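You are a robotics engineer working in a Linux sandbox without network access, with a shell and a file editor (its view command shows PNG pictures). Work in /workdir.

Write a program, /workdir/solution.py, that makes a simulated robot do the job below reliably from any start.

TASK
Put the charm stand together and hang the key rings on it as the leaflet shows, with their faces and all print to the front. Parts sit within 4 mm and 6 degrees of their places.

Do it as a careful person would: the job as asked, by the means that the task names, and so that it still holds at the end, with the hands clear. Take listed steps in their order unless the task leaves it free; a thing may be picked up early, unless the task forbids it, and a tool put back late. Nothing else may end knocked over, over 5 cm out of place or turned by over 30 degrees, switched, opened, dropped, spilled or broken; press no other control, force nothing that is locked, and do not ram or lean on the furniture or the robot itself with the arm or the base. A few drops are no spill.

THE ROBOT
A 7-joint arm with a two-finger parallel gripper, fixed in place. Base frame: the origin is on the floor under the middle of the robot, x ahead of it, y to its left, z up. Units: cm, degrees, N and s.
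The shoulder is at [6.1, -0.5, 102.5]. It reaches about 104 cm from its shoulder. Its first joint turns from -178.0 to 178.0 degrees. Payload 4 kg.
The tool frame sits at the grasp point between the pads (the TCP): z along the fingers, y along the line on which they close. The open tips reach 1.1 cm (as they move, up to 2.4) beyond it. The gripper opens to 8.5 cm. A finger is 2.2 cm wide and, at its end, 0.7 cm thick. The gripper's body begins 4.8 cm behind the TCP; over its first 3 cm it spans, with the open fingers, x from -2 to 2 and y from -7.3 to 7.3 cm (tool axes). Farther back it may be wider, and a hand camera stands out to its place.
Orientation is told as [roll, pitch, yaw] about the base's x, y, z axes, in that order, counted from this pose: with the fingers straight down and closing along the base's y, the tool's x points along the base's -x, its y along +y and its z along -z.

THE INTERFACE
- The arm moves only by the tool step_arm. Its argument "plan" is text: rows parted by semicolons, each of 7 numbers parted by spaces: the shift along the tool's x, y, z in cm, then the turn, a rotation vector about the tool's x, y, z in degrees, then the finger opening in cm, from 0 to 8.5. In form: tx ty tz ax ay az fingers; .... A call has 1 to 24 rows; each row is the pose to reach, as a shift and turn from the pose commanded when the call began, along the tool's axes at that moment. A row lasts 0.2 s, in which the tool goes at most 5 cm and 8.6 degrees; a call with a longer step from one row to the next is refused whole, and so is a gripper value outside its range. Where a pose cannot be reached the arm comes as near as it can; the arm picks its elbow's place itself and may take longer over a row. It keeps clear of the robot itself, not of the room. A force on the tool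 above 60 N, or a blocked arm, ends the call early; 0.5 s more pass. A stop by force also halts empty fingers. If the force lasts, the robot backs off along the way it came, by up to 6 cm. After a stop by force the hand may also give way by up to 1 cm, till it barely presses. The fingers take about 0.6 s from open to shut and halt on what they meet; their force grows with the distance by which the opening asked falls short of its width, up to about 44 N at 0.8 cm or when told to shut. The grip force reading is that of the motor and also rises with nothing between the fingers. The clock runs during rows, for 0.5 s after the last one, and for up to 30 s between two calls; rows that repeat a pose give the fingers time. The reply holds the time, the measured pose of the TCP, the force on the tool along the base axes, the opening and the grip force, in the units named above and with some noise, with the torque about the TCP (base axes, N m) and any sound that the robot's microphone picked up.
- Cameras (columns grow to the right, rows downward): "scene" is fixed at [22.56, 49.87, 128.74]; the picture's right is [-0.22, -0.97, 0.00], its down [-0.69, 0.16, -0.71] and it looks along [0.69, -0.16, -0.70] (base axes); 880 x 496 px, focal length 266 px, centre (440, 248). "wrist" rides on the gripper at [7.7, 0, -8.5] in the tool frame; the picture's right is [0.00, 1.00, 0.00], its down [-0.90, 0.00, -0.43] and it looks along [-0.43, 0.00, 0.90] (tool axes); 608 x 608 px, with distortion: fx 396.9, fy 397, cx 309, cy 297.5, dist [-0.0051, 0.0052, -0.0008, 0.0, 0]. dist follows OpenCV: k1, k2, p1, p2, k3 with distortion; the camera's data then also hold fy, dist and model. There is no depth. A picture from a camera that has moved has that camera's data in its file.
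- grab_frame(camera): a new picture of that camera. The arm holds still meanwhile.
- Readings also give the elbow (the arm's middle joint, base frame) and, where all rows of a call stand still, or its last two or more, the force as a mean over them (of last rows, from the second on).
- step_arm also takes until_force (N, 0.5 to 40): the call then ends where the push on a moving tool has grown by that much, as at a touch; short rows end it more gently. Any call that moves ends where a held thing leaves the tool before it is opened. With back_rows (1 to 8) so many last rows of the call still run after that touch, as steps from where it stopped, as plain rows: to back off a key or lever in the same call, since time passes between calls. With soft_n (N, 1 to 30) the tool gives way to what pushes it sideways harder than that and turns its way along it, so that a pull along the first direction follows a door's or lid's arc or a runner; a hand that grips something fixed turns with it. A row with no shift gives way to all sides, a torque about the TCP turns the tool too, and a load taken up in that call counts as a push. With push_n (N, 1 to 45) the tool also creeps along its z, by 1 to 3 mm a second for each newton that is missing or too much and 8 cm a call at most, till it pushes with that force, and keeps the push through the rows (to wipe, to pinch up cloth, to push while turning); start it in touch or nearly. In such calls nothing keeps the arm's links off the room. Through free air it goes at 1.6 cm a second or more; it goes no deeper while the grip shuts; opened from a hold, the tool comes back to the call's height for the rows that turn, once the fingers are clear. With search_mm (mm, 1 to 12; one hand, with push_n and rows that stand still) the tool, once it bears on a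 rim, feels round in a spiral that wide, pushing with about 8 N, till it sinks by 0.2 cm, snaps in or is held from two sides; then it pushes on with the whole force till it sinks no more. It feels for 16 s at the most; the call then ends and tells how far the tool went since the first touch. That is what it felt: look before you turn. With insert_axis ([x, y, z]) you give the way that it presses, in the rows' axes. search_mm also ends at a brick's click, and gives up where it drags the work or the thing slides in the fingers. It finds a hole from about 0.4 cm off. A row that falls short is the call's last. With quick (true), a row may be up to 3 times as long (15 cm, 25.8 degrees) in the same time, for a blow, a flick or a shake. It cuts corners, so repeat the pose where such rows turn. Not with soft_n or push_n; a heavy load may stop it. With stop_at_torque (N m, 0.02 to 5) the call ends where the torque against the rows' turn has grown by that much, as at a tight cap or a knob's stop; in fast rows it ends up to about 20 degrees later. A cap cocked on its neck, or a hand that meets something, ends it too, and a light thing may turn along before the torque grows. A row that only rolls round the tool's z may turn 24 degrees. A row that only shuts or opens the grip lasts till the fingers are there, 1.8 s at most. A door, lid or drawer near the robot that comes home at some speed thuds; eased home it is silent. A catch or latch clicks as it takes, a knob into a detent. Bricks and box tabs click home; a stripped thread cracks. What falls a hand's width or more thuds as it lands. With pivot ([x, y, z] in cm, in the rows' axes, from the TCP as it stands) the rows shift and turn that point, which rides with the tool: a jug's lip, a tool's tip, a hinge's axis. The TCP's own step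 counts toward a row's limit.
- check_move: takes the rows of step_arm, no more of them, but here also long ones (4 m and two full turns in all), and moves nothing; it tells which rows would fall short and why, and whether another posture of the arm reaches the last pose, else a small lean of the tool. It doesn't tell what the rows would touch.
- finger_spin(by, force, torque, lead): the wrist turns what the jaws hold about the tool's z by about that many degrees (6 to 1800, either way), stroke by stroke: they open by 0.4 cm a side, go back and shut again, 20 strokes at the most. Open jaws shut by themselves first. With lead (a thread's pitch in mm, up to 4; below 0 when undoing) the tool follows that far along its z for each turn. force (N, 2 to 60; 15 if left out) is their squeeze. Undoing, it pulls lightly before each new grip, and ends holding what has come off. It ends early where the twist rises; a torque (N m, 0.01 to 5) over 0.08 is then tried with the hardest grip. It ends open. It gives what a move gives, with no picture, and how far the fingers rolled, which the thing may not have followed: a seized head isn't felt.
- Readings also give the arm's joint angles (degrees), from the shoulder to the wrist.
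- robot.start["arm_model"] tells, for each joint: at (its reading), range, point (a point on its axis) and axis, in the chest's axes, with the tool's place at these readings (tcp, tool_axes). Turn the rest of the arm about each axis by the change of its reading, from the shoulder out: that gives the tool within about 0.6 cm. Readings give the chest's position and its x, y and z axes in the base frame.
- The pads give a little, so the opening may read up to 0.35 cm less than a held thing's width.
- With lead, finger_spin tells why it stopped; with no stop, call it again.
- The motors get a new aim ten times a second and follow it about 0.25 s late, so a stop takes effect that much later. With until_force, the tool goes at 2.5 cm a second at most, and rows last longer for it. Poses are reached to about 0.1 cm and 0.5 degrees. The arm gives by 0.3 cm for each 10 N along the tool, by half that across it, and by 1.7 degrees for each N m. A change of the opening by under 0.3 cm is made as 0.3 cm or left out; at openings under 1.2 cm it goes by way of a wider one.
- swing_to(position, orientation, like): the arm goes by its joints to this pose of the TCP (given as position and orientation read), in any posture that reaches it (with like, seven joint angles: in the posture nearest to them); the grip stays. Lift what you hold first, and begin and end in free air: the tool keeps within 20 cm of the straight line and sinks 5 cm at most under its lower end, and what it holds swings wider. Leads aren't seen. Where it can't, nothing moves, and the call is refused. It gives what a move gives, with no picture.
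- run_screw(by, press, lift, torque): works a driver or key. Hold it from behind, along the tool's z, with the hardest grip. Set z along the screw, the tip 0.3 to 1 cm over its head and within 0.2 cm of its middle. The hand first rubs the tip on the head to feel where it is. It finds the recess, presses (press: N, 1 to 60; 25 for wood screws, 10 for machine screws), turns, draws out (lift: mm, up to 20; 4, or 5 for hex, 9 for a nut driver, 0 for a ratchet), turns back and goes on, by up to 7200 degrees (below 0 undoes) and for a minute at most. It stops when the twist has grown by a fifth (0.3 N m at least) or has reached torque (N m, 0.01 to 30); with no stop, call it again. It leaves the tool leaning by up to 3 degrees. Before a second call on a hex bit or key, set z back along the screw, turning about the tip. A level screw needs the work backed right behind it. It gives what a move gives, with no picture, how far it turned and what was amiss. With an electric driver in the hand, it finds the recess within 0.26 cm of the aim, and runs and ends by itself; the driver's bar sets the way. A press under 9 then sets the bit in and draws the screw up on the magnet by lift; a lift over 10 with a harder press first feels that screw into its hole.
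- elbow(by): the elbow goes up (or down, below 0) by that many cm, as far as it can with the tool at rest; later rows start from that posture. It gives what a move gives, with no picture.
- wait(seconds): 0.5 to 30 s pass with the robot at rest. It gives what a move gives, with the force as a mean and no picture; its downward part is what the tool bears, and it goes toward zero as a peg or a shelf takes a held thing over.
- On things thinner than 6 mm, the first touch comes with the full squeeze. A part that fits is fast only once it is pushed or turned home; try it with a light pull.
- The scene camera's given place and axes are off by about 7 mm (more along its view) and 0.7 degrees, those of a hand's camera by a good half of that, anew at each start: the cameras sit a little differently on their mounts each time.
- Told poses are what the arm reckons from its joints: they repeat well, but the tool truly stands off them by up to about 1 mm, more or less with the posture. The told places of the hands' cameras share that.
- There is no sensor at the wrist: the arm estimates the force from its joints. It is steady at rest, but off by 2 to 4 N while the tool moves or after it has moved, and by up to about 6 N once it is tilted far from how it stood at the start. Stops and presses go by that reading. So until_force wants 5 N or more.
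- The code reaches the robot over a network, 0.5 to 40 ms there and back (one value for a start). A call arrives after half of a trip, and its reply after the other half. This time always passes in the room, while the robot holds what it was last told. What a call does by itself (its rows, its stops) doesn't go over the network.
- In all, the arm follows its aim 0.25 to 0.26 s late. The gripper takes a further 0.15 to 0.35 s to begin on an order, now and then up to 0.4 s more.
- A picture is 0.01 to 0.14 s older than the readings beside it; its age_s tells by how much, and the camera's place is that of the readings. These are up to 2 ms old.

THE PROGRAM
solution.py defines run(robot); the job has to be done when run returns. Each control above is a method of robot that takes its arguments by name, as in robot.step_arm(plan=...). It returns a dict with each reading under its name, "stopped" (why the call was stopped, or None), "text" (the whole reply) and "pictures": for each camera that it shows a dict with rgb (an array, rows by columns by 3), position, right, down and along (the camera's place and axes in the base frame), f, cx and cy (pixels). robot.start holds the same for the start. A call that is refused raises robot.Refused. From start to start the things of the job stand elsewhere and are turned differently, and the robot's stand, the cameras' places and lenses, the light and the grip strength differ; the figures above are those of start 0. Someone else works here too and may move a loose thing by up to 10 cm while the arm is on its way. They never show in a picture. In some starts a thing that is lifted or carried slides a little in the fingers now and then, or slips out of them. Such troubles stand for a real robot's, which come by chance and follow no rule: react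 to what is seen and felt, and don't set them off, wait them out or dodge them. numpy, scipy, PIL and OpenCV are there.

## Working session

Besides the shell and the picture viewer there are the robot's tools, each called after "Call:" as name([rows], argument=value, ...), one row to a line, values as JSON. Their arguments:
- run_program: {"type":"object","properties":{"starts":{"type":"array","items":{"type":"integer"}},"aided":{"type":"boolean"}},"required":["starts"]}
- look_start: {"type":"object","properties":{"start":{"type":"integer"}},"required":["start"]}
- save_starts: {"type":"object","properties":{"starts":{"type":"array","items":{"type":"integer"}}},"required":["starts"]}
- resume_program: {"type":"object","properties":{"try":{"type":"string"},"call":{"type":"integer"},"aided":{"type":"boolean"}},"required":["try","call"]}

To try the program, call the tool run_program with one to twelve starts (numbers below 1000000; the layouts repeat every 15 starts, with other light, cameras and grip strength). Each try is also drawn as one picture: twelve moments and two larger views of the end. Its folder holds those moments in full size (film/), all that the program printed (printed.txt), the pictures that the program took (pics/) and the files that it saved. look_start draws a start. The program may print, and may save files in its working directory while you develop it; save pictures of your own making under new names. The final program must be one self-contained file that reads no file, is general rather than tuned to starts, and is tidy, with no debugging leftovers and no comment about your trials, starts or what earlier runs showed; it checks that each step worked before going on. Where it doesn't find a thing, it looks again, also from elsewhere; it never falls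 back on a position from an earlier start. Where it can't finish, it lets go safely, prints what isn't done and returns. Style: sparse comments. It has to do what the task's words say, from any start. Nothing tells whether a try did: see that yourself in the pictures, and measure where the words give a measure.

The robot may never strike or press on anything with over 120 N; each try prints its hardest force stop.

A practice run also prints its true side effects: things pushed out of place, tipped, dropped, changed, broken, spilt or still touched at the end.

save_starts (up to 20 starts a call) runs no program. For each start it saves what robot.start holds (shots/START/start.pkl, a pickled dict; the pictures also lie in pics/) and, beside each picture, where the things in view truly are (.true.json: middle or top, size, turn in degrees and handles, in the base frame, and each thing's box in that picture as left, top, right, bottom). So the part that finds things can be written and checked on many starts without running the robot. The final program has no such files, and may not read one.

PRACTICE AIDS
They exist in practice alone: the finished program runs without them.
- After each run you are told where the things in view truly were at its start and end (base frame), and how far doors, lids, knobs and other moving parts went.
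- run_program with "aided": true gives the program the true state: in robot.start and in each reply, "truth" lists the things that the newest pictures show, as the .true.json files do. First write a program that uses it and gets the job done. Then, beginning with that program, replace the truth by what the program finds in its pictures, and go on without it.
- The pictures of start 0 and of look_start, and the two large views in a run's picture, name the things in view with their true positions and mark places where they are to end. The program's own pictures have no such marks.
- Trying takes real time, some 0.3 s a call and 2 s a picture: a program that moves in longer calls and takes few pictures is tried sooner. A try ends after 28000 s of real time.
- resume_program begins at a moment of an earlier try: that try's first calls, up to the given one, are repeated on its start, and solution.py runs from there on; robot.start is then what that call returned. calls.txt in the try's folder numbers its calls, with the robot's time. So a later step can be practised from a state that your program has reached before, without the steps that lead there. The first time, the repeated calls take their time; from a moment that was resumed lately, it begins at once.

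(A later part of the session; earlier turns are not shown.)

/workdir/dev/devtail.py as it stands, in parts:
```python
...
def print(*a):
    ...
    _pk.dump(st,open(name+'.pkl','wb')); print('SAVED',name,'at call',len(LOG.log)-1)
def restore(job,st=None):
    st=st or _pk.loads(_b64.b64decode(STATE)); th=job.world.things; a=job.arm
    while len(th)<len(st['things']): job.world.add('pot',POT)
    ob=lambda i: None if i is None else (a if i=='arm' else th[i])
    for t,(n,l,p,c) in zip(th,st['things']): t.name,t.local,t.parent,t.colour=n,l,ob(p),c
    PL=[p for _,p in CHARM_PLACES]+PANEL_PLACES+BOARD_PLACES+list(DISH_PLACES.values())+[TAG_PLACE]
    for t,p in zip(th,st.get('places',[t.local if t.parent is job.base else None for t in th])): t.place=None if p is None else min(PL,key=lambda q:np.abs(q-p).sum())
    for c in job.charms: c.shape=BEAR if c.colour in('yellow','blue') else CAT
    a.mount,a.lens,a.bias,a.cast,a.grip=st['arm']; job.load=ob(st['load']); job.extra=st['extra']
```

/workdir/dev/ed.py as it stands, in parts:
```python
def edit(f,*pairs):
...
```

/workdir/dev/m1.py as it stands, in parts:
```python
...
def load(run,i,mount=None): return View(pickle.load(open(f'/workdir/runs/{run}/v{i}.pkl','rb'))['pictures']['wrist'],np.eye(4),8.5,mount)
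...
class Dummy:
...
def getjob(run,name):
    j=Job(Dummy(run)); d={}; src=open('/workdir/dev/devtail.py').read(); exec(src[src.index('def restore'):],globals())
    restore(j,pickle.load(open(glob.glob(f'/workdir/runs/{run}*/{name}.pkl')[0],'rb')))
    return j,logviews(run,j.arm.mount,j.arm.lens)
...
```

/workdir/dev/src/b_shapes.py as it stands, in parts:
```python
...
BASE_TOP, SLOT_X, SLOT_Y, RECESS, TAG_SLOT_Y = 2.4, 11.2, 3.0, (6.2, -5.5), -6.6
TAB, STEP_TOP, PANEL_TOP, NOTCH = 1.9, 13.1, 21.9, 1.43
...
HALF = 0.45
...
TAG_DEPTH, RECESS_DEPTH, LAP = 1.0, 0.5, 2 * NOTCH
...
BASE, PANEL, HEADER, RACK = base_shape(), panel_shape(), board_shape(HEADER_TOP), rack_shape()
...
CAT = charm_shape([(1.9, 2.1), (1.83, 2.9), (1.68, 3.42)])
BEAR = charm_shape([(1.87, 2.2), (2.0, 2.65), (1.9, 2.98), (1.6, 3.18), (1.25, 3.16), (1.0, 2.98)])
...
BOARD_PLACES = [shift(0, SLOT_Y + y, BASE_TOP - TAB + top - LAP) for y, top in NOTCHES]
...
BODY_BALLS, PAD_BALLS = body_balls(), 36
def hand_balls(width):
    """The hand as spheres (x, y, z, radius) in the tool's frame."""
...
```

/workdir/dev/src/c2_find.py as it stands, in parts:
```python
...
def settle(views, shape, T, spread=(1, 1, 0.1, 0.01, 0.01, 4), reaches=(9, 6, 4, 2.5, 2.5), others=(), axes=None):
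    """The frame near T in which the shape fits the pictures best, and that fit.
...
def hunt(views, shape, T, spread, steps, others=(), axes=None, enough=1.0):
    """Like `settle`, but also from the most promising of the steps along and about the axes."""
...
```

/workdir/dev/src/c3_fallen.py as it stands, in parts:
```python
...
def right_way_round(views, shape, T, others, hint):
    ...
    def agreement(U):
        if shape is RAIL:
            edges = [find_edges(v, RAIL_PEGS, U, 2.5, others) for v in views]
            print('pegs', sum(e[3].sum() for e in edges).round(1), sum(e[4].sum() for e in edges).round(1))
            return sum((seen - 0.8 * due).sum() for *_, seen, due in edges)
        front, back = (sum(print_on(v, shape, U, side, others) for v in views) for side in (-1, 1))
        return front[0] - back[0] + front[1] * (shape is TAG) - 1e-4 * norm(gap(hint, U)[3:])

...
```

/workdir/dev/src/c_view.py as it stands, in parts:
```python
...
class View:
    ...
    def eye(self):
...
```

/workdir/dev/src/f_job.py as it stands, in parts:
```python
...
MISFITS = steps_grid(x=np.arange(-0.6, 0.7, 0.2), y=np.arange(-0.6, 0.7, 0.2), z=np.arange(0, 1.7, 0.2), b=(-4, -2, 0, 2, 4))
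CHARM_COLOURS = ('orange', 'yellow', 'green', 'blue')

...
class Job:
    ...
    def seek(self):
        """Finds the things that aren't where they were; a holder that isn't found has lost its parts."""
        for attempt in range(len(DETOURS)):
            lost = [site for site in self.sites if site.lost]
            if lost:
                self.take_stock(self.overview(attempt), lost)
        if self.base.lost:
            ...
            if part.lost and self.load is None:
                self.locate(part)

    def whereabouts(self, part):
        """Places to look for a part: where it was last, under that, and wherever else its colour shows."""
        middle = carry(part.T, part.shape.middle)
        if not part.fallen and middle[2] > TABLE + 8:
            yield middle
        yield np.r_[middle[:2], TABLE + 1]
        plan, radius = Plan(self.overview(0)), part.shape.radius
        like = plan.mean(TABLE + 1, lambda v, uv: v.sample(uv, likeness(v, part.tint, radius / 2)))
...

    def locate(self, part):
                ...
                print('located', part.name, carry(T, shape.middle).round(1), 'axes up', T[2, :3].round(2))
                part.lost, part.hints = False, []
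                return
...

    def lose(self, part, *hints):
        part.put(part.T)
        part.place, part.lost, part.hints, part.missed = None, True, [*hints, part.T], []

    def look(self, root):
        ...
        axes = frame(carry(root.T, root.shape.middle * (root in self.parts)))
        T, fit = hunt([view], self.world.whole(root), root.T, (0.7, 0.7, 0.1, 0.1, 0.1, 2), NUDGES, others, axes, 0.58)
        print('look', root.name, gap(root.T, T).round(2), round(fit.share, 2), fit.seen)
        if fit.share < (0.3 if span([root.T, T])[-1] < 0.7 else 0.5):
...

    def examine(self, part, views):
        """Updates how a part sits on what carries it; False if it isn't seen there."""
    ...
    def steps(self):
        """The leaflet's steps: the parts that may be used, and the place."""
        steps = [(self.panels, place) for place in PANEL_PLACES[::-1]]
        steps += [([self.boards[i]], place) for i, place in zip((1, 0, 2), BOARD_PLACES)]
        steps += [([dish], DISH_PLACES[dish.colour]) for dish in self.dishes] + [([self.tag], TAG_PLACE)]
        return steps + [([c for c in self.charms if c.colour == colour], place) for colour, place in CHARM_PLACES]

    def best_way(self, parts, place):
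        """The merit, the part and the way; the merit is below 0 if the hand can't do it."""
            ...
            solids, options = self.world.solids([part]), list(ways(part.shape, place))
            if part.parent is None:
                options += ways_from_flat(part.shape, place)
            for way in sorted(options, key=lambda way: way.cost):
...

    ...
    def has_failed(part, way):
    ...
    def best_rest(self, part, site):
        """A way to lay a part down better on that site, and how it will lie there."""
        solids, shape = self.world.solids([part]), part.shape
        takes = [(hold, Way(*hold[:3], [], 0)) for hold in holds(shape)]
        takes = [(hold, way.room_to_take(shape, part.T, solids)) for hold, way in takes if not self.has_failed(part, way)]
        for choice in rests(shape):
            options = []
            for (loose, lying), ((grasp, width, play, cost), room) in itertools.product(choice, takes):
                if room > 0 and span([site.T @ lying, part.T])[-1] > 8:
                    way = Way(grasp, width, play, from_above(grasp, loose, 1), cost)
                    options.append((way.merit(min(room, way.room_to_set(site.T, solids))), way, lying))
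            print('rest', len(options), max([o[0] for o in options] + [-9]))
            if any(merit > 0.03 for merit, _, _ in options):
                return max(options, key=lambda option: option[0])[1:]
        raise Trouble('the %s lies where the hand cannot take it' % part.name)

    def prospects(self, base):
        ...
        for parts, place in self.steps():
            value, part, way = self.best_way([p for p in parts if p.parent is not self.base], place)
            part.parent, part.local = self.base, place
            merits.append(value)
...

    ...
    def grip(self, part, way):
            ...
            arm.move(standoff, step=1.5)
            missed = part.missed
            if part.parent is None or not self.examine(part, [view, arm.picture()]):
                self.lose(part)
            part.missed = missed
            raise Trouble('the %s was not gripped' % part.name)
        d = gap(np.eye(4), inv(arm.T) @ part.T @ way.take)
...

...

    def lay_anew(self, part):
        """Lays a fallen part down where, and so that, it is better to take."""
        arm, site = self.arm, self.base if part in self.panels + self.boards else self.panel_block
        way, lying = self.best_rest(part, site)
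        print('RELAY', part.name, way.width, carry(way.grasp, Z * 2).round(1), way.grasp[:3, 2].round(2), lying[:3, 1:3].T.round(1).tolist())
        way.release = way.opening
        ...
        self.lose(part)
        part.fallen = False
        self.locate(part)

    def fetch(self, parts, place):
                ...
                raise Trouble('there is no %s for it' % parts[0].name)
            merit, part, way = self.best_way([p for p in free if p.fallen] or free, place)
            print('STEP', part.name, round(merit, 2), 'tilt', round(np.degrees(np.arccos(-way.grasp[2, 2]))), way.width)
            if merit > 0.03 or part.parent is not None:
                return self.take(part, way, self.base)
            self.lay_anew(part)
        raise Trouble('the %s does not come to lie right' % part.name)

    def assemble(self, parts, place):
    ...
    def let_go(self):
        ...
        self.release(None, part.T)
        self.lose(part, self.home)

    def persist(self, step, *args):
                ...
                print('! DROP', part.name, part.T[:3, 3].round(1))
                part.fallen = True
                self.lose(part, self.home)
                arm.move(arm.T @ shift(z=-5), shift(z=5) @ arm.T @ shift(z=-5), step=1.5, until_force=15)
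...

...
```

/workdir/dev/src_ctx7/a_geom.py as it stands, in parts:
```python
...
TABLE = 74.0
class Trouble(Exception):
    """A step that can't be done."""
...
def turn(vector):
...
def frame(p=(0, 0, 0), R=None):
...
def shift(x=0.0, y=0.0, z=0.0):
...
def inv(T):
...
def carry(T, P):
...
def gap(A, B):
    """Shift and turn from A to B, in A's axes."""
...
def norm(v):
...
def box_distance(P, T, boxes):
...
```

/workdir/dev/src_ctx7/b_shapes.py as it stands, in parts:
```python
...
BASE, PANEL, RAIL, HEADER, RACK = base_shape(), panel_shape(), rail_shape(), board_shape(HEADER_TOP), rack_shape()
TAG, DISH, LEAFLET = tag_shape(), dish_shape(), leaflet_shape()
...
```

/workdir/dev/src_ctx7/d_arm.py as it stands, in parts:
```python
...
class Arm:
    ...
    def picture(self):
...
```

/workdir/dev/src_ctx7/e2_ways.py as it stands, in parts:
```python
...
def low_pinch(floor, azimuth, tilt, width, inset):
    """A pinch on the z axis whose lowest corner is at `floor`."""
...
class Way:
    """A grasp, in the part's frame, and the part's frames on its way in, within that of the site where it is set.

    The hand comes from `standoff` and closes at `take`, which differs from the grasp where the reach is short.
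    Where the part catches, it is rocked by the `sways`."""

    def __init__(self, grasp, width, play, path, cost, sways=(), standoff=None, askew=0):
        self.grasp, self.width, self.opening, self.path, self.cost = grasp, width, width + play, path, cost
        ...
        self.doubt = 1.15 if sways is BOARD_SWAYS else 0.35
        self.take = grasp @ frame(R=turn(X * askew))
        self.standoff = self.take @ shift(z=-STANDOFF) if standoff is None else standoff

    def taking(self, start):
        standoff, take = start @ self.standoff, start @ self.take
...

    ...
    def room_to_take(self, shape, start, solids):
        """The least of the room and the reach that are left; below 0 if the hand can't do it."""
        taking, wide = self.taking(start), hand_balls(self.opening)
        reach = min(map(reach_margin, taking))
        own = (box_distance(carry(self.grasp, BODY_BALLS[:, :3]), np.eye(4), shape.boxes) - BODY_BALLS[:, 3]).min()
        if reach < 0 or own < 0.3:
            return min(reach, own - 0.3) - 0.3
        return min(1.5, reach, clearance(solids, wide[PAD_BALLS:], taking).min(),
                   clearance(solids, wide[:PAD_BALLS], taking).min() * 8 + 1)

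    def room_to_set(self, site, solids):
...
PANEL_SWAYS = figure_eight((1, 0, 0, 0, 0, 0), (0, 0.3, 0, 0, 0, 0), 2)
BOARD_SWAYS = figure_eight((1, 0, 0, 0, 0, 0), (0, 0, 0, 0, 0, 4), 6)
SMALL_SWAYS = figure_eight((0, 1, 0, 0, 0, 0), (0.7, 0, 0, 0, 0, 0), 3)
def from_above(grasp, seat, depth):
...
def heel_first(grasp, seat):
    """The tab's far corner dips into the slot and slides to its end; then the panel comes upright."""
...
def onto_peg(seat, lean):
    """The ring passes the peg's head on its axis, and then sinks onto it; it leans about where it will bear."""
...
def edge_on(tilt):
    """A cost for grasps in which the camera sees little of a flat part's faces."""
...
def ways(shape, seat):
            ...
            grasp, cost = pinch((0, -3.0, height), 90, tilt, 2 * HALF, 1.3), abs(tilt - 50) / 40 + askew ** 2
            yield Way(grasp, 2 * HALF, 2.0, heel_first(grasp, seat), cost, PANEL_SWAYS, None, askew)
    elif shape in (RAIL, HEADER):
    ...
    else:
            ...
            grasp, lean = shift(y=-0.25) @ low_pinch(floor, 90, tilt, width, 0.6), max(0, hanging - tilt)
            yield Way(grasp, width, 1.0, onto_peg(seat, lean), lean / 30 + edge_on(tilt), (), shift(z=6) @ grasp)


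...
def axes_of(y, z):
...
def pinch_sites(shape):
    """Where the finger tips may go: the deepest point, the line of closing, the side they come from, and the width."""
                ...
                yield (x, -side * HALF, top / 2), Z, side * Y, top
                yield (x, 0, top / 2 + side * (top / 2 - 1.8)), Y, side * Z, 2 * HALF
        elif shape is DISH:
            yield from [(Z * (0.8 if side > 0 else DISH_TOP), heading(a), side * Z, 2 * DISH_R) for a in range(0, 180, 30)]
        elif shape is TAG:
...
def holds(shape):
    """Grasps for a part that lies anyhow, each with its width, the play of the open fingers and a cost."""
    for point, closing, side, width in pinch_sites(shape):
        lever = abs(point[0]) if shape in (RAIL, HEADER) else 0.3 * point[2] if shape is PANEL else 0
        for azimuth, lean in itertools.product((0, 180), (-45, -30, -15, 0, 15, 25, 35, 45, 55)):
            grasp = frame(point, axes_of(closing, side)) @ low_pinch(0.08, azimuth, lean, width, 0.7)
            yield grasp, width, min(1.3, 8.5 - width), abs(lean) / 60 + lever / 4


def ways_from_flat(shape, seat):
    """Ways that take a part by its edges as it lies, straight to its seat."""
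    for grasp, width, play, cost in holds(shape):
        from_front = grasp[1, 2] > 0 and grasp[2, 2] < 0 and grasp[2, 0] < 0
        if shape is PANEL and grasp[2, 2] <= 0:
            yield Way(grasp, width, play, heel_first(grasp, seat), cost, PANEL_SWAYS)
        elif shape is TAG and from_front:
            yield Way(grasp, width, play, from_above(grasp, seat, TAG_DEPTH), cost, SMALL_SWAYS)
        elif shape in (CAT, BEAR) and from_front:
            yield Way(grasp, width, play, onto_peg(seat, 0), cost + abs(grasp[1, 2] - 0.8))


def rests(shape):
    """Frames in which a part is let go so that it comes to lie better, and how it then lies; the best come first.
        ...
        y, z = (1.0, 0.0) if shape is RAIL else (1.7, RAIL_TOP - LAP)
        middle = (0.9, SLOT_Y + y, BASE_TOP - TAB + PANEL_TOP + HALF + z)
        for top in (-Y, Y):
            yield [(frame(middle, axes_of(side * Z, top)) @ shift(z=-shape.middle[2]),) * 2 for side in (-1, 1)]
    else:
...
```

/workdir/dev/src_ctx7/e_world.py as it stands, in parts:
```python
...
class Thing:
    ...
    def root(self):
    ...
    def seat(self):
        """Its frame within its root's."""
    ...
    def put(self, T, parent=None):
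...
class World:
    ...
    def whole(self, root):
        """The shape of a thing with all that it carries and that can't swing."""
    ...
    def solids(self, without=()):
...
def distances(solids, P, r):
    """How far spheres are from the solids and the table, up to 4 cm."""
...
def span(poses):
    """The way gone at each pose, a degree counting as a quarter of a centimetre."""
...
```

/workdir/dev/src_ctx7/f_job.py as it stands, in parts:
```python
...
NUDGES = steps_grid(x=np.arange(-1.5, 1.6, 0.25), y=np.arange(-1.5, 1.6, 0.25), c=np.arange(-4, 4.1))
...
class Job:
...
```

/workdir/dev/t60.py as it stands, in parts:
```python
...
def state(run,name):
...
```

```bash
cd /workdir && python3 - <<'EOF'
exec(open('dev/ed.py').read())
edit('c3_fallen.py',"""            print('pegs', sum(e[3].sum() for e in edges).round(1), sum(e[4].sum() for e in edges).round(1))
""","")
edit('e2_ways.py',"""    The hand comes from `standoff` and closes at `take`, which differs from the grasp where the reach is short.
""","""    The hand comes from `standoff` and closes at `take`, which is askew to the grasp where room or reach is short.
""",
"sways=(), standoff=None, askew=0):","sways=(), take=None, standoff=None):",
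"        self.take = grasp @ frame(R=turn(X * askew))\n","        self.take = grasp if take is None else take\n",
"""    def taking(self, start):""","""    def along(self, path, sways=(), cost=0):
        return Way(self.grasp, self.width, self.opening - self.width, path, self.cost + cost, sways, self.take)

    def taking(self, start):""",
"""        taking, wide = self.taking(start), hand_balls(self.opening)
        reach = min(map(reach_margin, taking))
        own = (box_distance(carry(self.grasp, BODY_BALLS[:, :3]), np.eye(4), shape.boxes) - BODY_BALLS[:, 3]).min()
        if reach < 0 or own < 0.3:
            return min(reach, own - 0.3) - 0.3
""","""        taking = self.taking(start)
        reach = min(map(reach_margin, taking))
        if reach < 0:
            return reach - 0.3
        wide, own = hand_balls(self.opening), box_distance(carry(self.grasp, BODY_BALLS[:, :3]), np.eye(4), shape.boxes)
        if (own - BODY_BALLS[:, 3]).min() < 0.3:
            return -1.0
""",
"PANEL_SWAYS, None, askew)","PANEL_SWAYS, grasp @ frame(R=turn(X * askew)))",
"edge_on(tilt), (), shift(z=6) @ grasp)","edge_on(tilt), standoff=shift(z=6) @ grasp)",
"""                yield (x, 0, top / 2 + side * (top / 2 - 1.8)), Y, side * Z, 2 * HALF
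""","""                yield (x, 0, top / 2 + side * (top / 2 - 1.8)), Y, side * Z, 2 * HALF
            yield (side * 11.3, 0, top / 2), Y, side * X, 2 * HALF
""",
"""    \"\"\"Grasps for a part that lies anyhow, each with its width, the play of the open fingers and a cost.\"\"\"
    for point, closing, side, width in pinch_sites(shape):
        lever = abs(point[0]) if shape in (RAIL, HEADER) else 0.3 * point[2] if shape is PANEL else 0
        for azimuth, lean in itertools.product((0, 180), (-45, -30, -15, 0, 15, 25, 35, 45, 55)):
            grasp = frame(point, axes_of(closing, side)) @ low_pinch(0.08, azimuth, lean, width, 0.7)
            yield grasp, width, min(1.3, 8.5 - width), abs(lean) / 60 + lever / 4
""","""    \"\"\"Ways to take a part that lies anyhow. A board taken by its faces may roll as the fingers close.\"\"\"
    for point, closing, side, width in pinch_sites(shape):
        site = frame(point, axes_of(closing, side))
        lever = abs(point[0]) if shape in (RAIL, HEADER) else 0.3 * point[2] if shape is PANEL else 0
        rolls = (0, -13, 13, -26, 26) if width < 1 and side[2] else (0,)
        for azimuth, lean, roll in itertools.product((0, 180), (-45, -30, -15, 0, 15, 25, 35, 45, 55), rolls):
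            grasp = low_pinch(0.08, azimuth, lean, width, 0.7)
            take = site @ frame(0.9 * Z, turn(X * roll)) @ shift(z=-0.9) @ grasp
            play, cost = min(1.2 + abs(roll) / 40, 8.5 - width), abs(lean) / 60 + lever / 4 + (roll / 15) ** 2
            yield Way(site @ grasp, width, play, [], cost, take=take)
""",
"""    \"\"\"Ways that take a part by its edges as it lies, straight to its seat.\"\"\"
    for grasp, width, play, cost in holds(shape):
        from_front""","""    \"\"\"Ways that take a part as it lies, straight to its seat.\"\"\"
    for hold in holds(shape):
        grasp = hold.grasp
        from_front""",
"""            yield Way(grasp, width, play, heel_first(grasp, seat), cost, PANEL_SWAYS)
        elif shape is TAG and from_front:
            yield Way(grasp, width, play, from_above(grasp, seat, TAG_DEPTH), cost, SMALL_SWAYS)
        elif shape in (CAT, BEAR) and from_front:
            yield Way(grasp, width, play, onto_peg(seat, 0), cost + abs(grasp[1, 2] - 0.8))
""","""            yield hold.along(heel_first(grasp, seat), PANEL_SWAYS)
        elif shape in (RAIL, HEADER) and hold.width < 1 and grasp[2, 2] < -0.5 and abs(grasp[0, 3]) < 7:
            yield hold.along(from_above(grasp, seat, LAP), BOARD_SWAYS, 1)
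        elif shape is TAG and from_front:
            yield hold.along(from_above(grasp, seat, TAG_DEPTH), SMALL_SWAYS)
        elif shape in (CAT, BEAR) and from_front:
            yield hold.along(onto_peg(seat, 0), cost=abs(grasp[1, 2] - 0.8))
""",
"""        middle = (0.9, SLOT_Y + y, BASE_TOP - TAB + PANEL_TOP + HALF + z)
        for top in (-Y, Y):
""","""        for x, top in ((0.9, -Y), (-1.0, Y)):
            middle = (x, SLOT_Y + y, BASE_TOP - TAB + PANEL_TOP + HALF + z)
""",
"def ways_from_flat(","def ways_from_fallen(")
edit('f_job.py',"""            if part.parent is None:
                options += ways_from_flat(part.shape, place)""","""            if part.fallen:
                options += ways_from_fallen(part.shape, place)""",
"""        takes = [(hold, Way(*hold[:3], [], 0)) for hold in holds(shape)]
        takes = [(hold, way.room_to_take(shape, part.T, solids)) for hold, way in takes if not self.has_failed(part, way)]
        for choice in rests(shape):
            options = []
            for (loose, lying), ((grasp, width, play, cost), room) in itertools.product(choice, takes):
                if room > 0 and span([site.T @ lying, part.T])[-1] > 8:
                    way = Way(grasp, width, play, from_above(grasp, loose, 1), cost)
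                    options.append((way.merit(min(room, way.room_to_set(site.T, solids))), way, lying))
            print('rest', len(options), max([o[0] for o in options] + [-9]))
            if any(merit > 0.03 for merit, _, _ in options):
                return max(options, key=lambda option: option[0])[1:]
        raise Trouble('the %s lies where the hand cannot take it' % part.name)
""","""        takes = [(way, way.room_to_take(shape, part.T, solids)) for way in holds(shape) if not self.has_failed(part, way)]
        best = -np.inf, None, None
        for choice in rests(shape):
            if best[0] > SCANT or any(span([site.T @ lying, part.T])[-1] < 8 for _, lying in choice):
                break
            for (loose, lying), (hold, room) in itertools.product(choice, takes):
                if hold.merit(room) > max(best[0], BRUSH):
                    way = hold.along(from_above(hold.grasp, loose, 1))
                    merit = way.merit(min(room, way.room_to_set(site.T, solids)))
                    best = max(best, (merit, way, lying), key=lambda option: option[0])
        return best
""",
"\"\"\"A way to lay a part down better on that site, and how it will lie there.\"\"\"","\"\"\"The merit, a way to lay a part down better on that site, and how it will lie there.\"\"\"",
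"CHARM_COLOURS =","SCANT, BRUSH = 0.03, -0.29\nCHARM_COLOURS =",
"""    def lay_anew(self, part):
        \"\"\"Lays a fallen part down where, and so that, it is better to take.\"\"\"
        arm, site = self.arm, self.base if part in self.panels + self.boards else self.panel_block
        way, lying = self.best_rest(part, site)
""","""    def lay_anew(self, part, way, site, lying):
        \"\"\"Lays a fallen part down where, and so that, it is better to take.\"\"\"
        arm = self.arm
""",
"""        part.fallen = False
        self.locate(part)
""","""        self.locate(part)
""",
"""            merit, part, way = self.best_way([p for p in free if p.fallen] or free, place)
            print('STEP', part.name, round(merit, 2), 'tilt', round(np.degrees(np.arccos(-way.grasp[2, 2]))), way.width)
            if merit > 0.03 or part.parent is not None:
                return self.take(part, way, self.base)
            self.lay_anew(part)
        raise Trouble('the %s does not come to lie right' % part.name)
""","""            standing = [p for p in free if not p.fallen][:1 if parts[0].shape is RAIL else 2]
            merit, part, way = self.best_way([p for p in free if p.fallen] or standing, place)
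            if part.fallen and merit < SCANT:
                site = self.base if part in self.panels + self.boards else self.panel_block
                rest_merit, rest_way, lying = self.best_rest(part, site)
                print('rest', round(rest_merit, 2))
                if rest_merit > (SCANT if standing else max(merit, BRUSH)):
                    self.lay_anew(part, rest_way, site, lying)
                    continue
                if standing:
                    merit, part, way = self.best_way(standing, place)
                elif merit < BRUSH:
                    self.lose(part)
                    raise Trouble('the %s lies where the hand cannot take it' % part.name)
            print('STEP', part.name, round(merit, 2), 'tilt', round(np.degrees(np.arccos(-way.grasp[2, 2]))), way.width, round(way.cost, 1))
            self.take(part, way, self.base)
            for other in free:
                if other.fallen and other is not part:
                    self.lose(other)
            return
        raise Trouble('the %s does not come to lie right' % parts[0].name)
""",
"""        steps += [([self.boards[i]], place) for i, place in zip((1, 0, 2), BOARD_PLACES)]
""","""        steps += list(zip((self.boards[1::-1], self.boards[1::-1], self.boards[2:]), BOARD_PLACES))
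""",
"""self.best_way([p for p in parts if p.parent is not self.base], place)
""","""self.best_way(self.standing(parts), place)
""",
"""            standing = [p for p in free if not p.fallen][:1 if parts[0].shape is RAIL else 2]
""","""            standing = self.standing(free)
""",
"""    def best_way(self, parts, place):""","""    def standing(self, parts):
        \"\"\"Those that still wait where they stood; of the rails, only the one that is to go first.\"\"\"
        return [p for p in parts if p.parent is not self.base and not p.fallen][:1 if parts[0].shape is RAIL else 2]

    def best_way(self, parts, place):""",
"""        middle = carry(part.T, part.shape.middle)
        if not part.fallen and middle[2] > TABLE + 8:
            yield middle
        yield np.r_[middle[:2], TABLE + 1]
""","""        likeliest, last = (carry(T, part.shape.middle) for T in (part.hints[0], part.T))
        if likeliest[2] > TABLE + 8:
            yield likeliest
        yield np.r_[last[:2], TABLE + 1]
""",
"part.lost, part.hints = False, []","part.lost, part.fallen, part.hints = False, True, []",
"""                part.fallen = True
                self.lose(part, self.home)""","""                self.lose(part, self.home)""",
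"""        T, fit = hunt([view], self.world.whole(root), root.T, (0.7, 0.7, 0.1, 0.1, 0.1, 2), NUDGES, others, axes, 0.58)
""","""        if root.fallen:
            T, fit = settle([view], root.shape, root.T, (0.05, 0.05, 0.03, 0.1, 0.1, 0.2), (4, 2.5, 2.5), others, axes)
        else:
            T, fit = hunt([view], self.world.whole(root), root.T, (0.7, 0.7, 0.1, 0.1, 0.1, 2), NUDGES, others, axes, 0.58)
""",
"""        part.put(part.T)
        part.place, part.lost, part.hints, part.missed = None, True, [*hints, part.T], []
""","""        part.put(part.T)
        part.place, part.lost, part.hints = None, True, [*hints, part.T]
""",
"""            missed = part.missed
            if part.parent is None or not self.examine(part, [view, arm.picture()]):
                self.lose(part)
            part.missed = missed
""","""            if part.parent is None or not self.examine(part, [view, arm.picture()]):
                self.lose(part)
""")
EOF
cat > dev/t64.py <<'EOF'
exec(open('/workdir/dev/t60.py').read().split("if __name__")[0])
def desc(way): 
    return 'w%.1f at %s dir %s roll %d'%(way.width,carry(way.grasp,Z*2).round(0),way.grasp[:3,2].round(1),norm(gap(way.grasp,way.take)[3:]))
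def chain(j,part,place,show=True):
    out=[]; part.fallen=True; part.parent=None
    for _ in range(4):
        m,_,way=j.best_way([part],place)
        if m>=SCANT: out.append('direct %.2f %s'%(m,desc(way))); return True,out
        site=j.base if part in j.panels+j.boards else j.panel_block
        r,rw,lying=j.best_rest(part,site)
        if r>max(m,BRUSH): out.append('rest %.2f %s -> y%s z%s'%(r,desc(rw),lying[:3,1].round(1),lying[:3,2].round(1))); part.local=site.T@lying
        elif m>=BRUSH: out.append('direct %.2f %s'%(m,desc(way))); return True,out
        else: out.append('FAIL %.2f %.2f'%(m,r)); return False,out
    return False,out
if __name__=='__main__':
  for run,name,k in (('029_start143','L1',1),('029_start144','L0',0),('029_start145','L0',0),('029_start146','L0',0)):
    j,V,part=state(run,name); t0=time.time()
    if '145' in run: part.local=part.T@frame(R=turn(Z*180))
    print(run,*chain(j,part,BOARD_PLACES[k])[1],round(time.time()-t0),sep='\n   ')
EOF
python3 dev/t64.py
```

```text
029_start143
   rest 1.50 w0.9 at [-0.  0.  1.] dir [-0.  0.  1.] roll 0 -> y[ 0.  0. -1.] z[0. 1. 0.]
   rest 0.39 w0.9 at [-12.   0.   2.] dir [1. 0. 0.] roll 0 -> y[0. 0. 1.] z[ 0. -1.  0.]
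   direct 1.43 w0.9 at [0. 0. 2.] dir [ 0.4  0.  -0.9] roll 0
   2
029_start144
   rest 0.37 w0.9 at [-0.  0.  1.] dir [-0.  0.  1.] roll 12 -> y[ 0.  0. -1.] z[0. 1. 0.]
   rest 0.39 w0.9 at [-12.   0.   2.] dir [1. 0. 0.] roll 0 -> y[0. 0. 1.] z[ 0. -1.  0.]
   direct 1.20 w0.9 at [0. 0. 2.] dir [ 0.3  0.  -1. ] roll 0
   2
029_start145
   direct 0.29 w0.9 at [0. 0. 2.] dir [ 0.3  0.  -1. ] roll 26
   0
029_start146
   rest 0.23 w3.2 at [-0. -0.  2.] dir [-0.6  0.8  0. ] roll 0 -> y[ 0.  0. -1.] z[ 0. -1.  0.]
   direct 1.20 w0.9 at [0. 0. 2.] dir [ 0.3  0.  -1. ] roll 0
   1
```

```bash
cd /workdir && cat > dev/t65.py <<'EOF'
# synthetic feasibility of recovery: python3 dev/t65.py k [n]
exec(open('/workdir/dev/t64.py').read().split("\nif __name__")[0])
ENDS=sorted(glob.glob('/workdir/runs/02[569]*/end.pkl'))
src=open('/workdir/dev/devtail.py').read(); exec(src[src.index('def restore'):])
START=Dummy('029_start143')
def stage(f,k):
    j=Job(START); seats={t:(t.parent,t.local) for t in j.parts}; restore(j,pickle.load(open(f,'rb')))
    lay=int(f.split('start')[1].split('/')[0])%15; W=pickle.load(open(f'/workdir/dev/world{lay}.pkl','rb'))
    for t in j.parts:
        t.parent,t.local=seats[t]; t.place=None
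        if t in j.dishes: t.local=W[j.world.things.index(t)]
    for i,(parts,place) in enumerate(j.steps()):
        p=j.best_way(j.standing(parts),place)[1]
        if i==k: return j,p,place,lay
        p.parent,p.local,p.place=j.base,place,place
def drop(j,part,rng):
    home=part.T; s=part.shape; sol=j.world.solids([part]); P=np.r_[s.outline,s.P[::3]]
    for _ in range(200):
        if s is RAIL: R=turn(Z*rng.normal()*6)@turn(X*rng.choice([0,34,55,90,138,168,-90,-122])); d=(rng.normal()*2,rng.uniform(-8,4))
        elif s is HEADER: R=turn(Z*rng.normal()*8)@turn(X*rng.choice([90,-90,78,-78])); d=(rng.normal()*2,rng.uniform(-9,3))
        elif s is PANEL: R=turn(Z*rng.normal()*20)@turn(Y*rng.choice([90,-90,82,-82])); d=(rng.uniform(-14,14),rng.normal()*3)
        elif s is DISH: R=turn(Z*rng.uniform(0,360))@turn(X*rng.choice([0,180])); d=rng.normal(size=2)*4
        else: R=turn(Z*rng.normal()*45)@turn(X*rng.choice([90,-90])); d=rng.normal(size=2)*4
        T=frame(carry(home,s.middle+(*d,0)),home[:3,:3]@R)@frame(-s.middle); T=shift(z=TABLE-carry(T,P)[:,2].min())@T
        for z in np.arange(0,2.5,.1):
            if distances(sol,carry(shift(z=z+.01)@T,P),0).min()>-.02:
                U=shift(z=z)@T; c=carry(U,s.middle)
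                if z<.05 or distances(sol,(c*(1,1,0)+Z*(TABLE+z-.3))[None],0)[0]<-.1: return U
                break
if __name__=='__main__':
  k=int(sys.argv[1]); n=int(sys.argv[2]); rng=np.random.default_rng(0); tot=collections.Counter()
  for f in ENDS:
    j,part,place,lay=stage(f,k); home=(part.parent,part.local); H=part.T
    for i in range(n):
        part.parent,part.local=home; T=drop(j,part,rng)
        if T is None: continue
        part.local=T; ok,out=chain(j,part,place); tot[ok,len(out)]+=1
        D=inv(H)@T
        if not ok or '-v' in sys.argv: print(lay,carry(D,part.shape.middle).round(0),'x',D[:3,0].round(1),'y',D[:3,1].round(1),'z',D[:3,2].round(1),' | '.join(out))
  print(k,sorted(tot.items()))
EOF
(python3 dev/t65.py 2 4 > /tmp/o2 & python3 dev/t65.py 3 4 > /tmp/o3; wait); cat /tmp/o2 /tmp/o3 | cut -c1-220;  (python3 dev/t65.py 4 3 > /tmp/o2 & python3 dev/t65.py 0 3 > /tmp/o3; wait); cat /tmp/o2 /tmp/o3 | cut -c1-220
```

```text
11 [2. 2. 3.] x [1. 0. 0.] y [-0.  0. -1.] z [-0.  1.  0.] FAIL -1.02 -inf
12 [-1.  0.  3.] x [ 1.  -0.1  0. ] y [-0.  0. -1.] z [0.1 1.  0. ] FAIL -0.34 -1.65
14 [-1. -3.  2.] x [ 1.   0.1 -0. ] y [ 0.1 -1.   0.2] z [ 0.  -0.2 -1. ] rest 0.95 w0.9 at [-0.  0.  1.] dir [-0.3  0.   1. ] roll 0 -> y[ 0.  0. -1.] z[ 0. -1.  0.] | FAIL -8.32 -inf
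9 [ 2. -3.  3.] x [ 1.  0. -0.] y [ 0.  0. -1.] z [-0.  1.  0.] FAIL -0.38 -inf
10 [1. 1. 3.] x [ 1.  -0.1  0. ] y [-0.  0. -1.] z [0.1 1.  0. ] FAIL -0.77 -inf
11 [ 3. -2.  4.] x [1. 0. 0.] y [ 0.  -0.5 -0.8] z [-0.   0.8 -0.5] FAIL -1.00 -inf
2 [((False, 1), 5), ((False, 2), 1), ((True, 1), 23), ((True, 2), 23), ((True, 3), 20)]
14 [-0. -1.  2.] x [ 1. -0. -0.] y [-0.  -1.   0.2] z [-0.  -0.2 -1. ] rest 1.50 w0.9 at [-0.  0.  1.] dir [-0.  0.  1.] roll 0 -> y[ 0.  0. -1.] z[ 0. -1.  0.] | FAIL -9.81 -inf
3 [((False, 2), 1), ((True, 1), 31), ((True, 2), 18), ((True, 3), 22)]
11 [ 1. -2.  2.] x [ 1.  -0.1 -0. ] y [ 0.  0. -1.] z [0.1 1.  0. ] rest 1.00 w7.8 at [1. 0. 4.] dir [ 0.5  0.9 -0. ] roll 0 -> y[ 0.  0. -1.] z[0. 1. 0.] | FAIL -9.99 -0.69
12 [-3. -5.  2.] x [1.  0.2 0. ] y [-0.  0. -1.] z [-0.2  1.   0. ] rest 1.00 w7.8 at [1. 0. 4.] dir [ 0.5  0.9 -0. ] roll 0 -> y[ 0.  0. -1.] z[0. 1. 0.] | FAIL -10.34 -0.86
12 [-2.  2.  2.] x [1.  0.2 0. ] y [-0.  0. -1.] z [-0.2  1.   0. ] rest 1.00 w7.8 at [1. 0. 4.] dir [ 0.5  0.9 -0. ] roll 0 -> y[ 0.  0. -1.] z[0. 1. 0.] | FAIL -10.34 -0.86
14 [ 1. -8.  2.] x [ 1.   0.2 -0. ] y [ 0.  0. -1.] z [-0.2  1.   0. ] rest 1.20 w7.8 at [-0.  1.  4.] dir [-0.3  1.   0. ] roll 0 -> y[ 0.  0. -1.] z[ 0. -1.  0.] | FAIL -10.95 -inf
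5 [-1.  1.  2.] x [1. 0. 0.] y [-0.  0. -1.] z [-0.  1.  0.] rest 1.06 w7.8 at [1. 1. 4.] dir [0.4 0.9 0. ] roll 0 -> y[ 0.  0. -1.] z[0. 1. 0.] | FAIL -8.50 -0.39
6 [ 0. -5.  2.] x [ 1. -0.  0.] y [-0.  0. -1.] z [0. 1. 0.] rest 0.48 w7.8 at [-6.  0.  4.] dir [-0.6  0.8  0. ] roll 0 -> y[ 0.  0. -1.] z[ 0. -1.  0.] | FAIL -3.21 -inf
8 [ 3. -3.  2.] x [ 1.  -0.1  0. ] y [-0.  0. -1.] z [0.1 1.  0. ] rest 1.06 w7.8 at [1. 1. 4.] dir [0.4 0.9 0. ] roll 0 -> y[ 0.  0. -1.] z[0. 1. 0.] | FAIL -12.82 -0.67
8 [-3. -2.  2.] x [ 1.  -0.1  0. ] y [-0.  0. -1.] z [0.1 1.  0. ] rest 1.06 w7.8 at [1. 1. 4.] dir [0.4 0.9 0. ] roll 0 -> y[ 0.  0. -1.] z[0. 1. 0.] | FAIL -12.82 -0.67
4 [((False, 2), 8), ((True, 1), 23), ((True, 2), 23)]
11 [-13.   0.   4.] x [ 0.1  0.  -1. ] y [-0.  1.  0.] z [1.  0.  0.1] FAIL -1.59 -inf
11 [-12.  -1.   2.] x [ 0. -0. -1.] y [0. 1. 0.] z [ 1. -0.  0.] FAIL -0.31 -inf
11 [-12.  -0.   2.] x [ 0. -0. -1.] y [0. 1. 0.] z [ 1. -0.  0.] FAIL -1.51 -inf
10 [-9.  4.  2.] x [ 0.1 -0.  -1. ] y [0.1 1.  0. ] z [ 1.  -0.1  0.1] FAIL -3.55 -inf
10 [2. 4. 4.] x [ 0.1  0.1 -1. ] y [-0.6  0.8 -0. ] z [0.8 0.6 0.1] FAIL -3.75 -inf
10 [6. 1. 3.] x [ 0.1 -0.1  1. ] y [0.7 0.7 0. ] z [-0.7  0.7  0.1] FAIL -7.74 -inf
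11 [-12.  -0.   4.] x [0.1 0.  1. ] y [-0.1  1.   0. ] z [-1.  -0.1  0.1] FAIL -4.58 -inf
11 [-12.  -2.   4.] x [0.1 0.  1. ] y [-0.3  0.9 -0. ] z [-0.9 -0.3  0.1] rest 0.12 w6.0 at [ 0.  2. 17.] dir [-0.6  0.  -0.8] roll 0 -> y[0. 1. 0.] z[-1. -0. -0.] | FAIL -0.58 -inf
11 [-8. -2.  2.] x [ 0. -0. -1.] y [0.2 1.  0. ] z [ 1.  -0.2  0. ] FAIL -10.18 -inf
12 [0. 3. 2.] x [ 0.  0. -1.] y [-0.5  0.8 -0. ] z [0.8 0.5 0. ] FAIL -8.40 -0.77
12 [10.  1.  4.] x [ 0.1  0.  -1. ] y [-0.4  0.9 -0. ] z [0.9 0.4 0.1] FAIL -9.41 -inf
12 [-9.  9.  3.] x [0.1 0.  1. ] y [-0.2  1.  -0. ] z [-1.  -0.2  0.1] rest 0.63 w6.0 at [-0.  2. 15.] dir [-1.   0.  -0.3] roll 0 -> y[0. 1. 0.] z[-1. -0. -0.] | FAIL -0.40 -inf
14 [ 6. -2.  3.] x [0.1 0.1 1. ] y [-0.5  0.8  0. ] z [-0.8 -0.5  0.1] rest 0.58 w6.0 at [-0.  2. 18.] dir [-1.  -0.  -0.3] roll 0 -> y[0. 1. 0.] z[-1. -0. -0.] | FAIL -5.67 -inf
14 [ 6. -0.  3.] x [0.1 0.  1. ] y [-0.3  1.   0. ] z [-0.9 -0.3  0.1] rest 0.57 w6.0 at [ 0.  2. 15.] dir [-0.9 -0.  -0.5] roll 0 -> y[0. 1. 0.] z[-1. -0. -0.] | FAIL -5.67 -inf
0 [-10.  -4.   4.] x [0.1 0.  1. ] y [-0.1  1.  -0. ] z [-1.  -0.1  0.1] FAIL -3.99 -inf
0 [-12.  -7.   2.] x [ 0.  0. -1.] y [-0.2  1.  -0. ] z [1.  0.2 0. ] FAIL -6.25 -inf
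0 [-13.  -3.   4.] x [0.1 0.1 1. ] y [-0.5  0.9 -0. ] z [-0.9 -0.5  0.1] FAIL -3.93 -inf
1 [-13.   7.   2.] x [0. 0. 1.] y [-0.3  1.   0. ] z [-1.  -0.3  0. ] rest 0.71 w6.0 at [-0.  2. 15.] dir [-1.  0. -0.] roll 0 -> y[0. 1. 0.] z[-1. -0. -0.] | FAIL -0.41 -inf
1 [10.  2.  2.] x [ 0.  0. -1.] y [-0.5  0.9 -0. ] z [0.9 0.5 0. ] FAIL -11.44 -inf
2 [-3.  1.  2.] x [0. 0. 1.] y [-0.  1.  0.] z [-1. -0.  0.] rest 0.64 w6.0 at [-0.  2. 18.] dir [-1.  0. -0.] roll 0 -> y[0. 1. 0.] z[-1. -0. -0.] | FAIL -0.60 -inf
2 [-12.   3.   4.] x [ 0.1 -0.1  1. ] y [0.5 0.9 0. ] z [-0.9  0.5  0.1] rest 0.58 w6.0 at [-0.  2. 18.] dir [-1.   0.   0.3] roll 0 -> y[0. 1. 0.] z[-1. -0. -0.] | FAIL -0.60 -inf
3 [-9. -3.  2.] x [ 0.1 -0.  -1. ] y [0.2 1.  0. ] z [ 1.  -0.2  0.1] rest 0.71 w6.0 at [ 0.  2. 15.] dir [1. 0. 0.] roll 0 -> y[-0. -1. -0.] z[-1. -0. -0.] | FAIL -14.51 -inf
3 [-10.   2.   2.] x [ 0.1 -0.1 -1. ] y [0.7 0.7 0. ] z [ 0.7 -0.7  0.1] rest 0.09 w6.0 at [ 0.  2. 18.] dir [ 1.  0. -0.] roll 0 -> y[-0. -1. -0.] z[-1. -0. -0.] | FAIL -14.51 -inf
4 [ 6. -1.  2.] x [0. 0. 1.] y [-0.5  0.8 -0. ] z [-0.8 -0.5  0. ] rest 0.63 w6.0 at [-0.  2. 15.] dir [-1.  -0.  -0.3] roll 0 -> y[0. 1. 0.] z[-1. -0. -0.] | FAIL -0.33 -inf
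4 [-10.   3.   4.] x [0.1 0.  1. ] y [-0.4  0.9 -0. ] z [-0.9 -0.4  0.1] rest 0.63 w6.0 at [-0.  2. 15.] dir [-1.   0.  -0.3] roll 0 -> y[0. 1. 0.] z[-1. -0. -0.] | FAIL -0.33 -inf
5 [-13.   1.   2.] x [ 0. -0.  1.] y [ 0.5  0.8 -0. ] z [-0.8  0.5  0. ] FAIL -2.87 -inf
5 [-1.  4.  4.] x [ 0.1  0.  -1. ] y [-0.2  1.  -0. ] z [1.  0.2 0.1] FAIL -13.25 -8.98
5 [ 6. -2.  2.] x [ 0. -0.  1.] y [-0.6  0.8 -0. ] z [-0.8 -0.6  0. ] rest 0.59 w6.0 at [-0.  2. 15.] dir [-0.9  0.  -0.4] roll 0 -> y[0. 1. 0.] z[-1. -0. -0.] | FAIL -0.39 -inf
6 [-11.   2.   4.] x [ 0.1  0.  -1. ] y [-0.3  1.  -0. ] z [1.  0.3 0.1] FAIL -0.41 -17.51
6 [-13.   4.   4.] x [ 0.1 -0.  -1. ] y [ 0.2  1.  -0. ] z [ 1.  -0.2  0.1] FAIL -3.63 -inf
6 [-10.   4.   2.] x [ 0.  0. -1.] y [ 0.3  1.  -0. ] z [ 1.  -0.3  0. ] FAIL -9.76 -inf
7 [ 3. -0.  3.] x [0.1 0.  1. ] y [-0.1  1.   0. ] z [-1.  -0.1  0.1] rest 0.55 w6.0 at [ 0.  2. 15.] dir [-0.8  0.  -0.6] roll 0 -> y[0. 1. 0.] z[-1. -0. -0.] | FAIL -0.31 -inf
8 [-11.   3.   2.] x [ 0. -0. -1.] y [ 0.6  0.8 -0. ] z [ 0.8 -0.6  0. ] FAIL -0.50 -inf
8 [-6. -2.  2.] x [ 0. -0.  1.] y [ 0.4  0.9 -0. ] z [-0.9  0.4  0. ] rest 0.71 w6.0 at [-0.  2. 15.] dir [-1.  0. -0.] roll 0 -> y[0. 1. 0.] z[-1. -0. -0.] | FAIL -0.44 -inf
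9 [-11.   2.   2.] x [ 0.  0. -1.] y [-0.2  1.   0. ] z [1.  0.2 0. ] FAIL -0.72 -3.46
10 [-8.  3.  2.] x [ 0.1 -0.  -1. ] y [0.1 1.  0. ] z [ 1.  -0.1  0.1] FAIL -3.61 -inf
10 [-8.  1.  2.] x [ 0.1 -0.  -1. ] y [0.2 1.  0. ] z [ 1.  -0.2  0.1] FAIL -3.59 -inf
11 [-11.  -8.   4.] x [ 0.1 -0.  -1. ] y [ 0.3  1.  -0. ] z [ 1.  -0.3  0.1] FAIL -3.61 -inf
11 [-11.  -3.   2.] x [ 0.  0. -1.] y [-0.1  1.  -0. ] z [1.  0.1 0. ] FAIL -4.28 -inf
11 [-13.  -3.   4.] x [0.1 0.  1. ] y [-0.4  0.9 -0. ] z [-0.9 -0.4  0.1] rest 0.40 w6.0 at [ 0.  2. 14.] dir [-0.6  0.  -0.8] roll 0 -> y[0. 1. 0.] z[-1. -0. -0.] | FAIL -0.32 -inf
0 [((False, 1), 25), ((False, 2), 15), ((True, 1), 8), ((True, 2), 5)]
```

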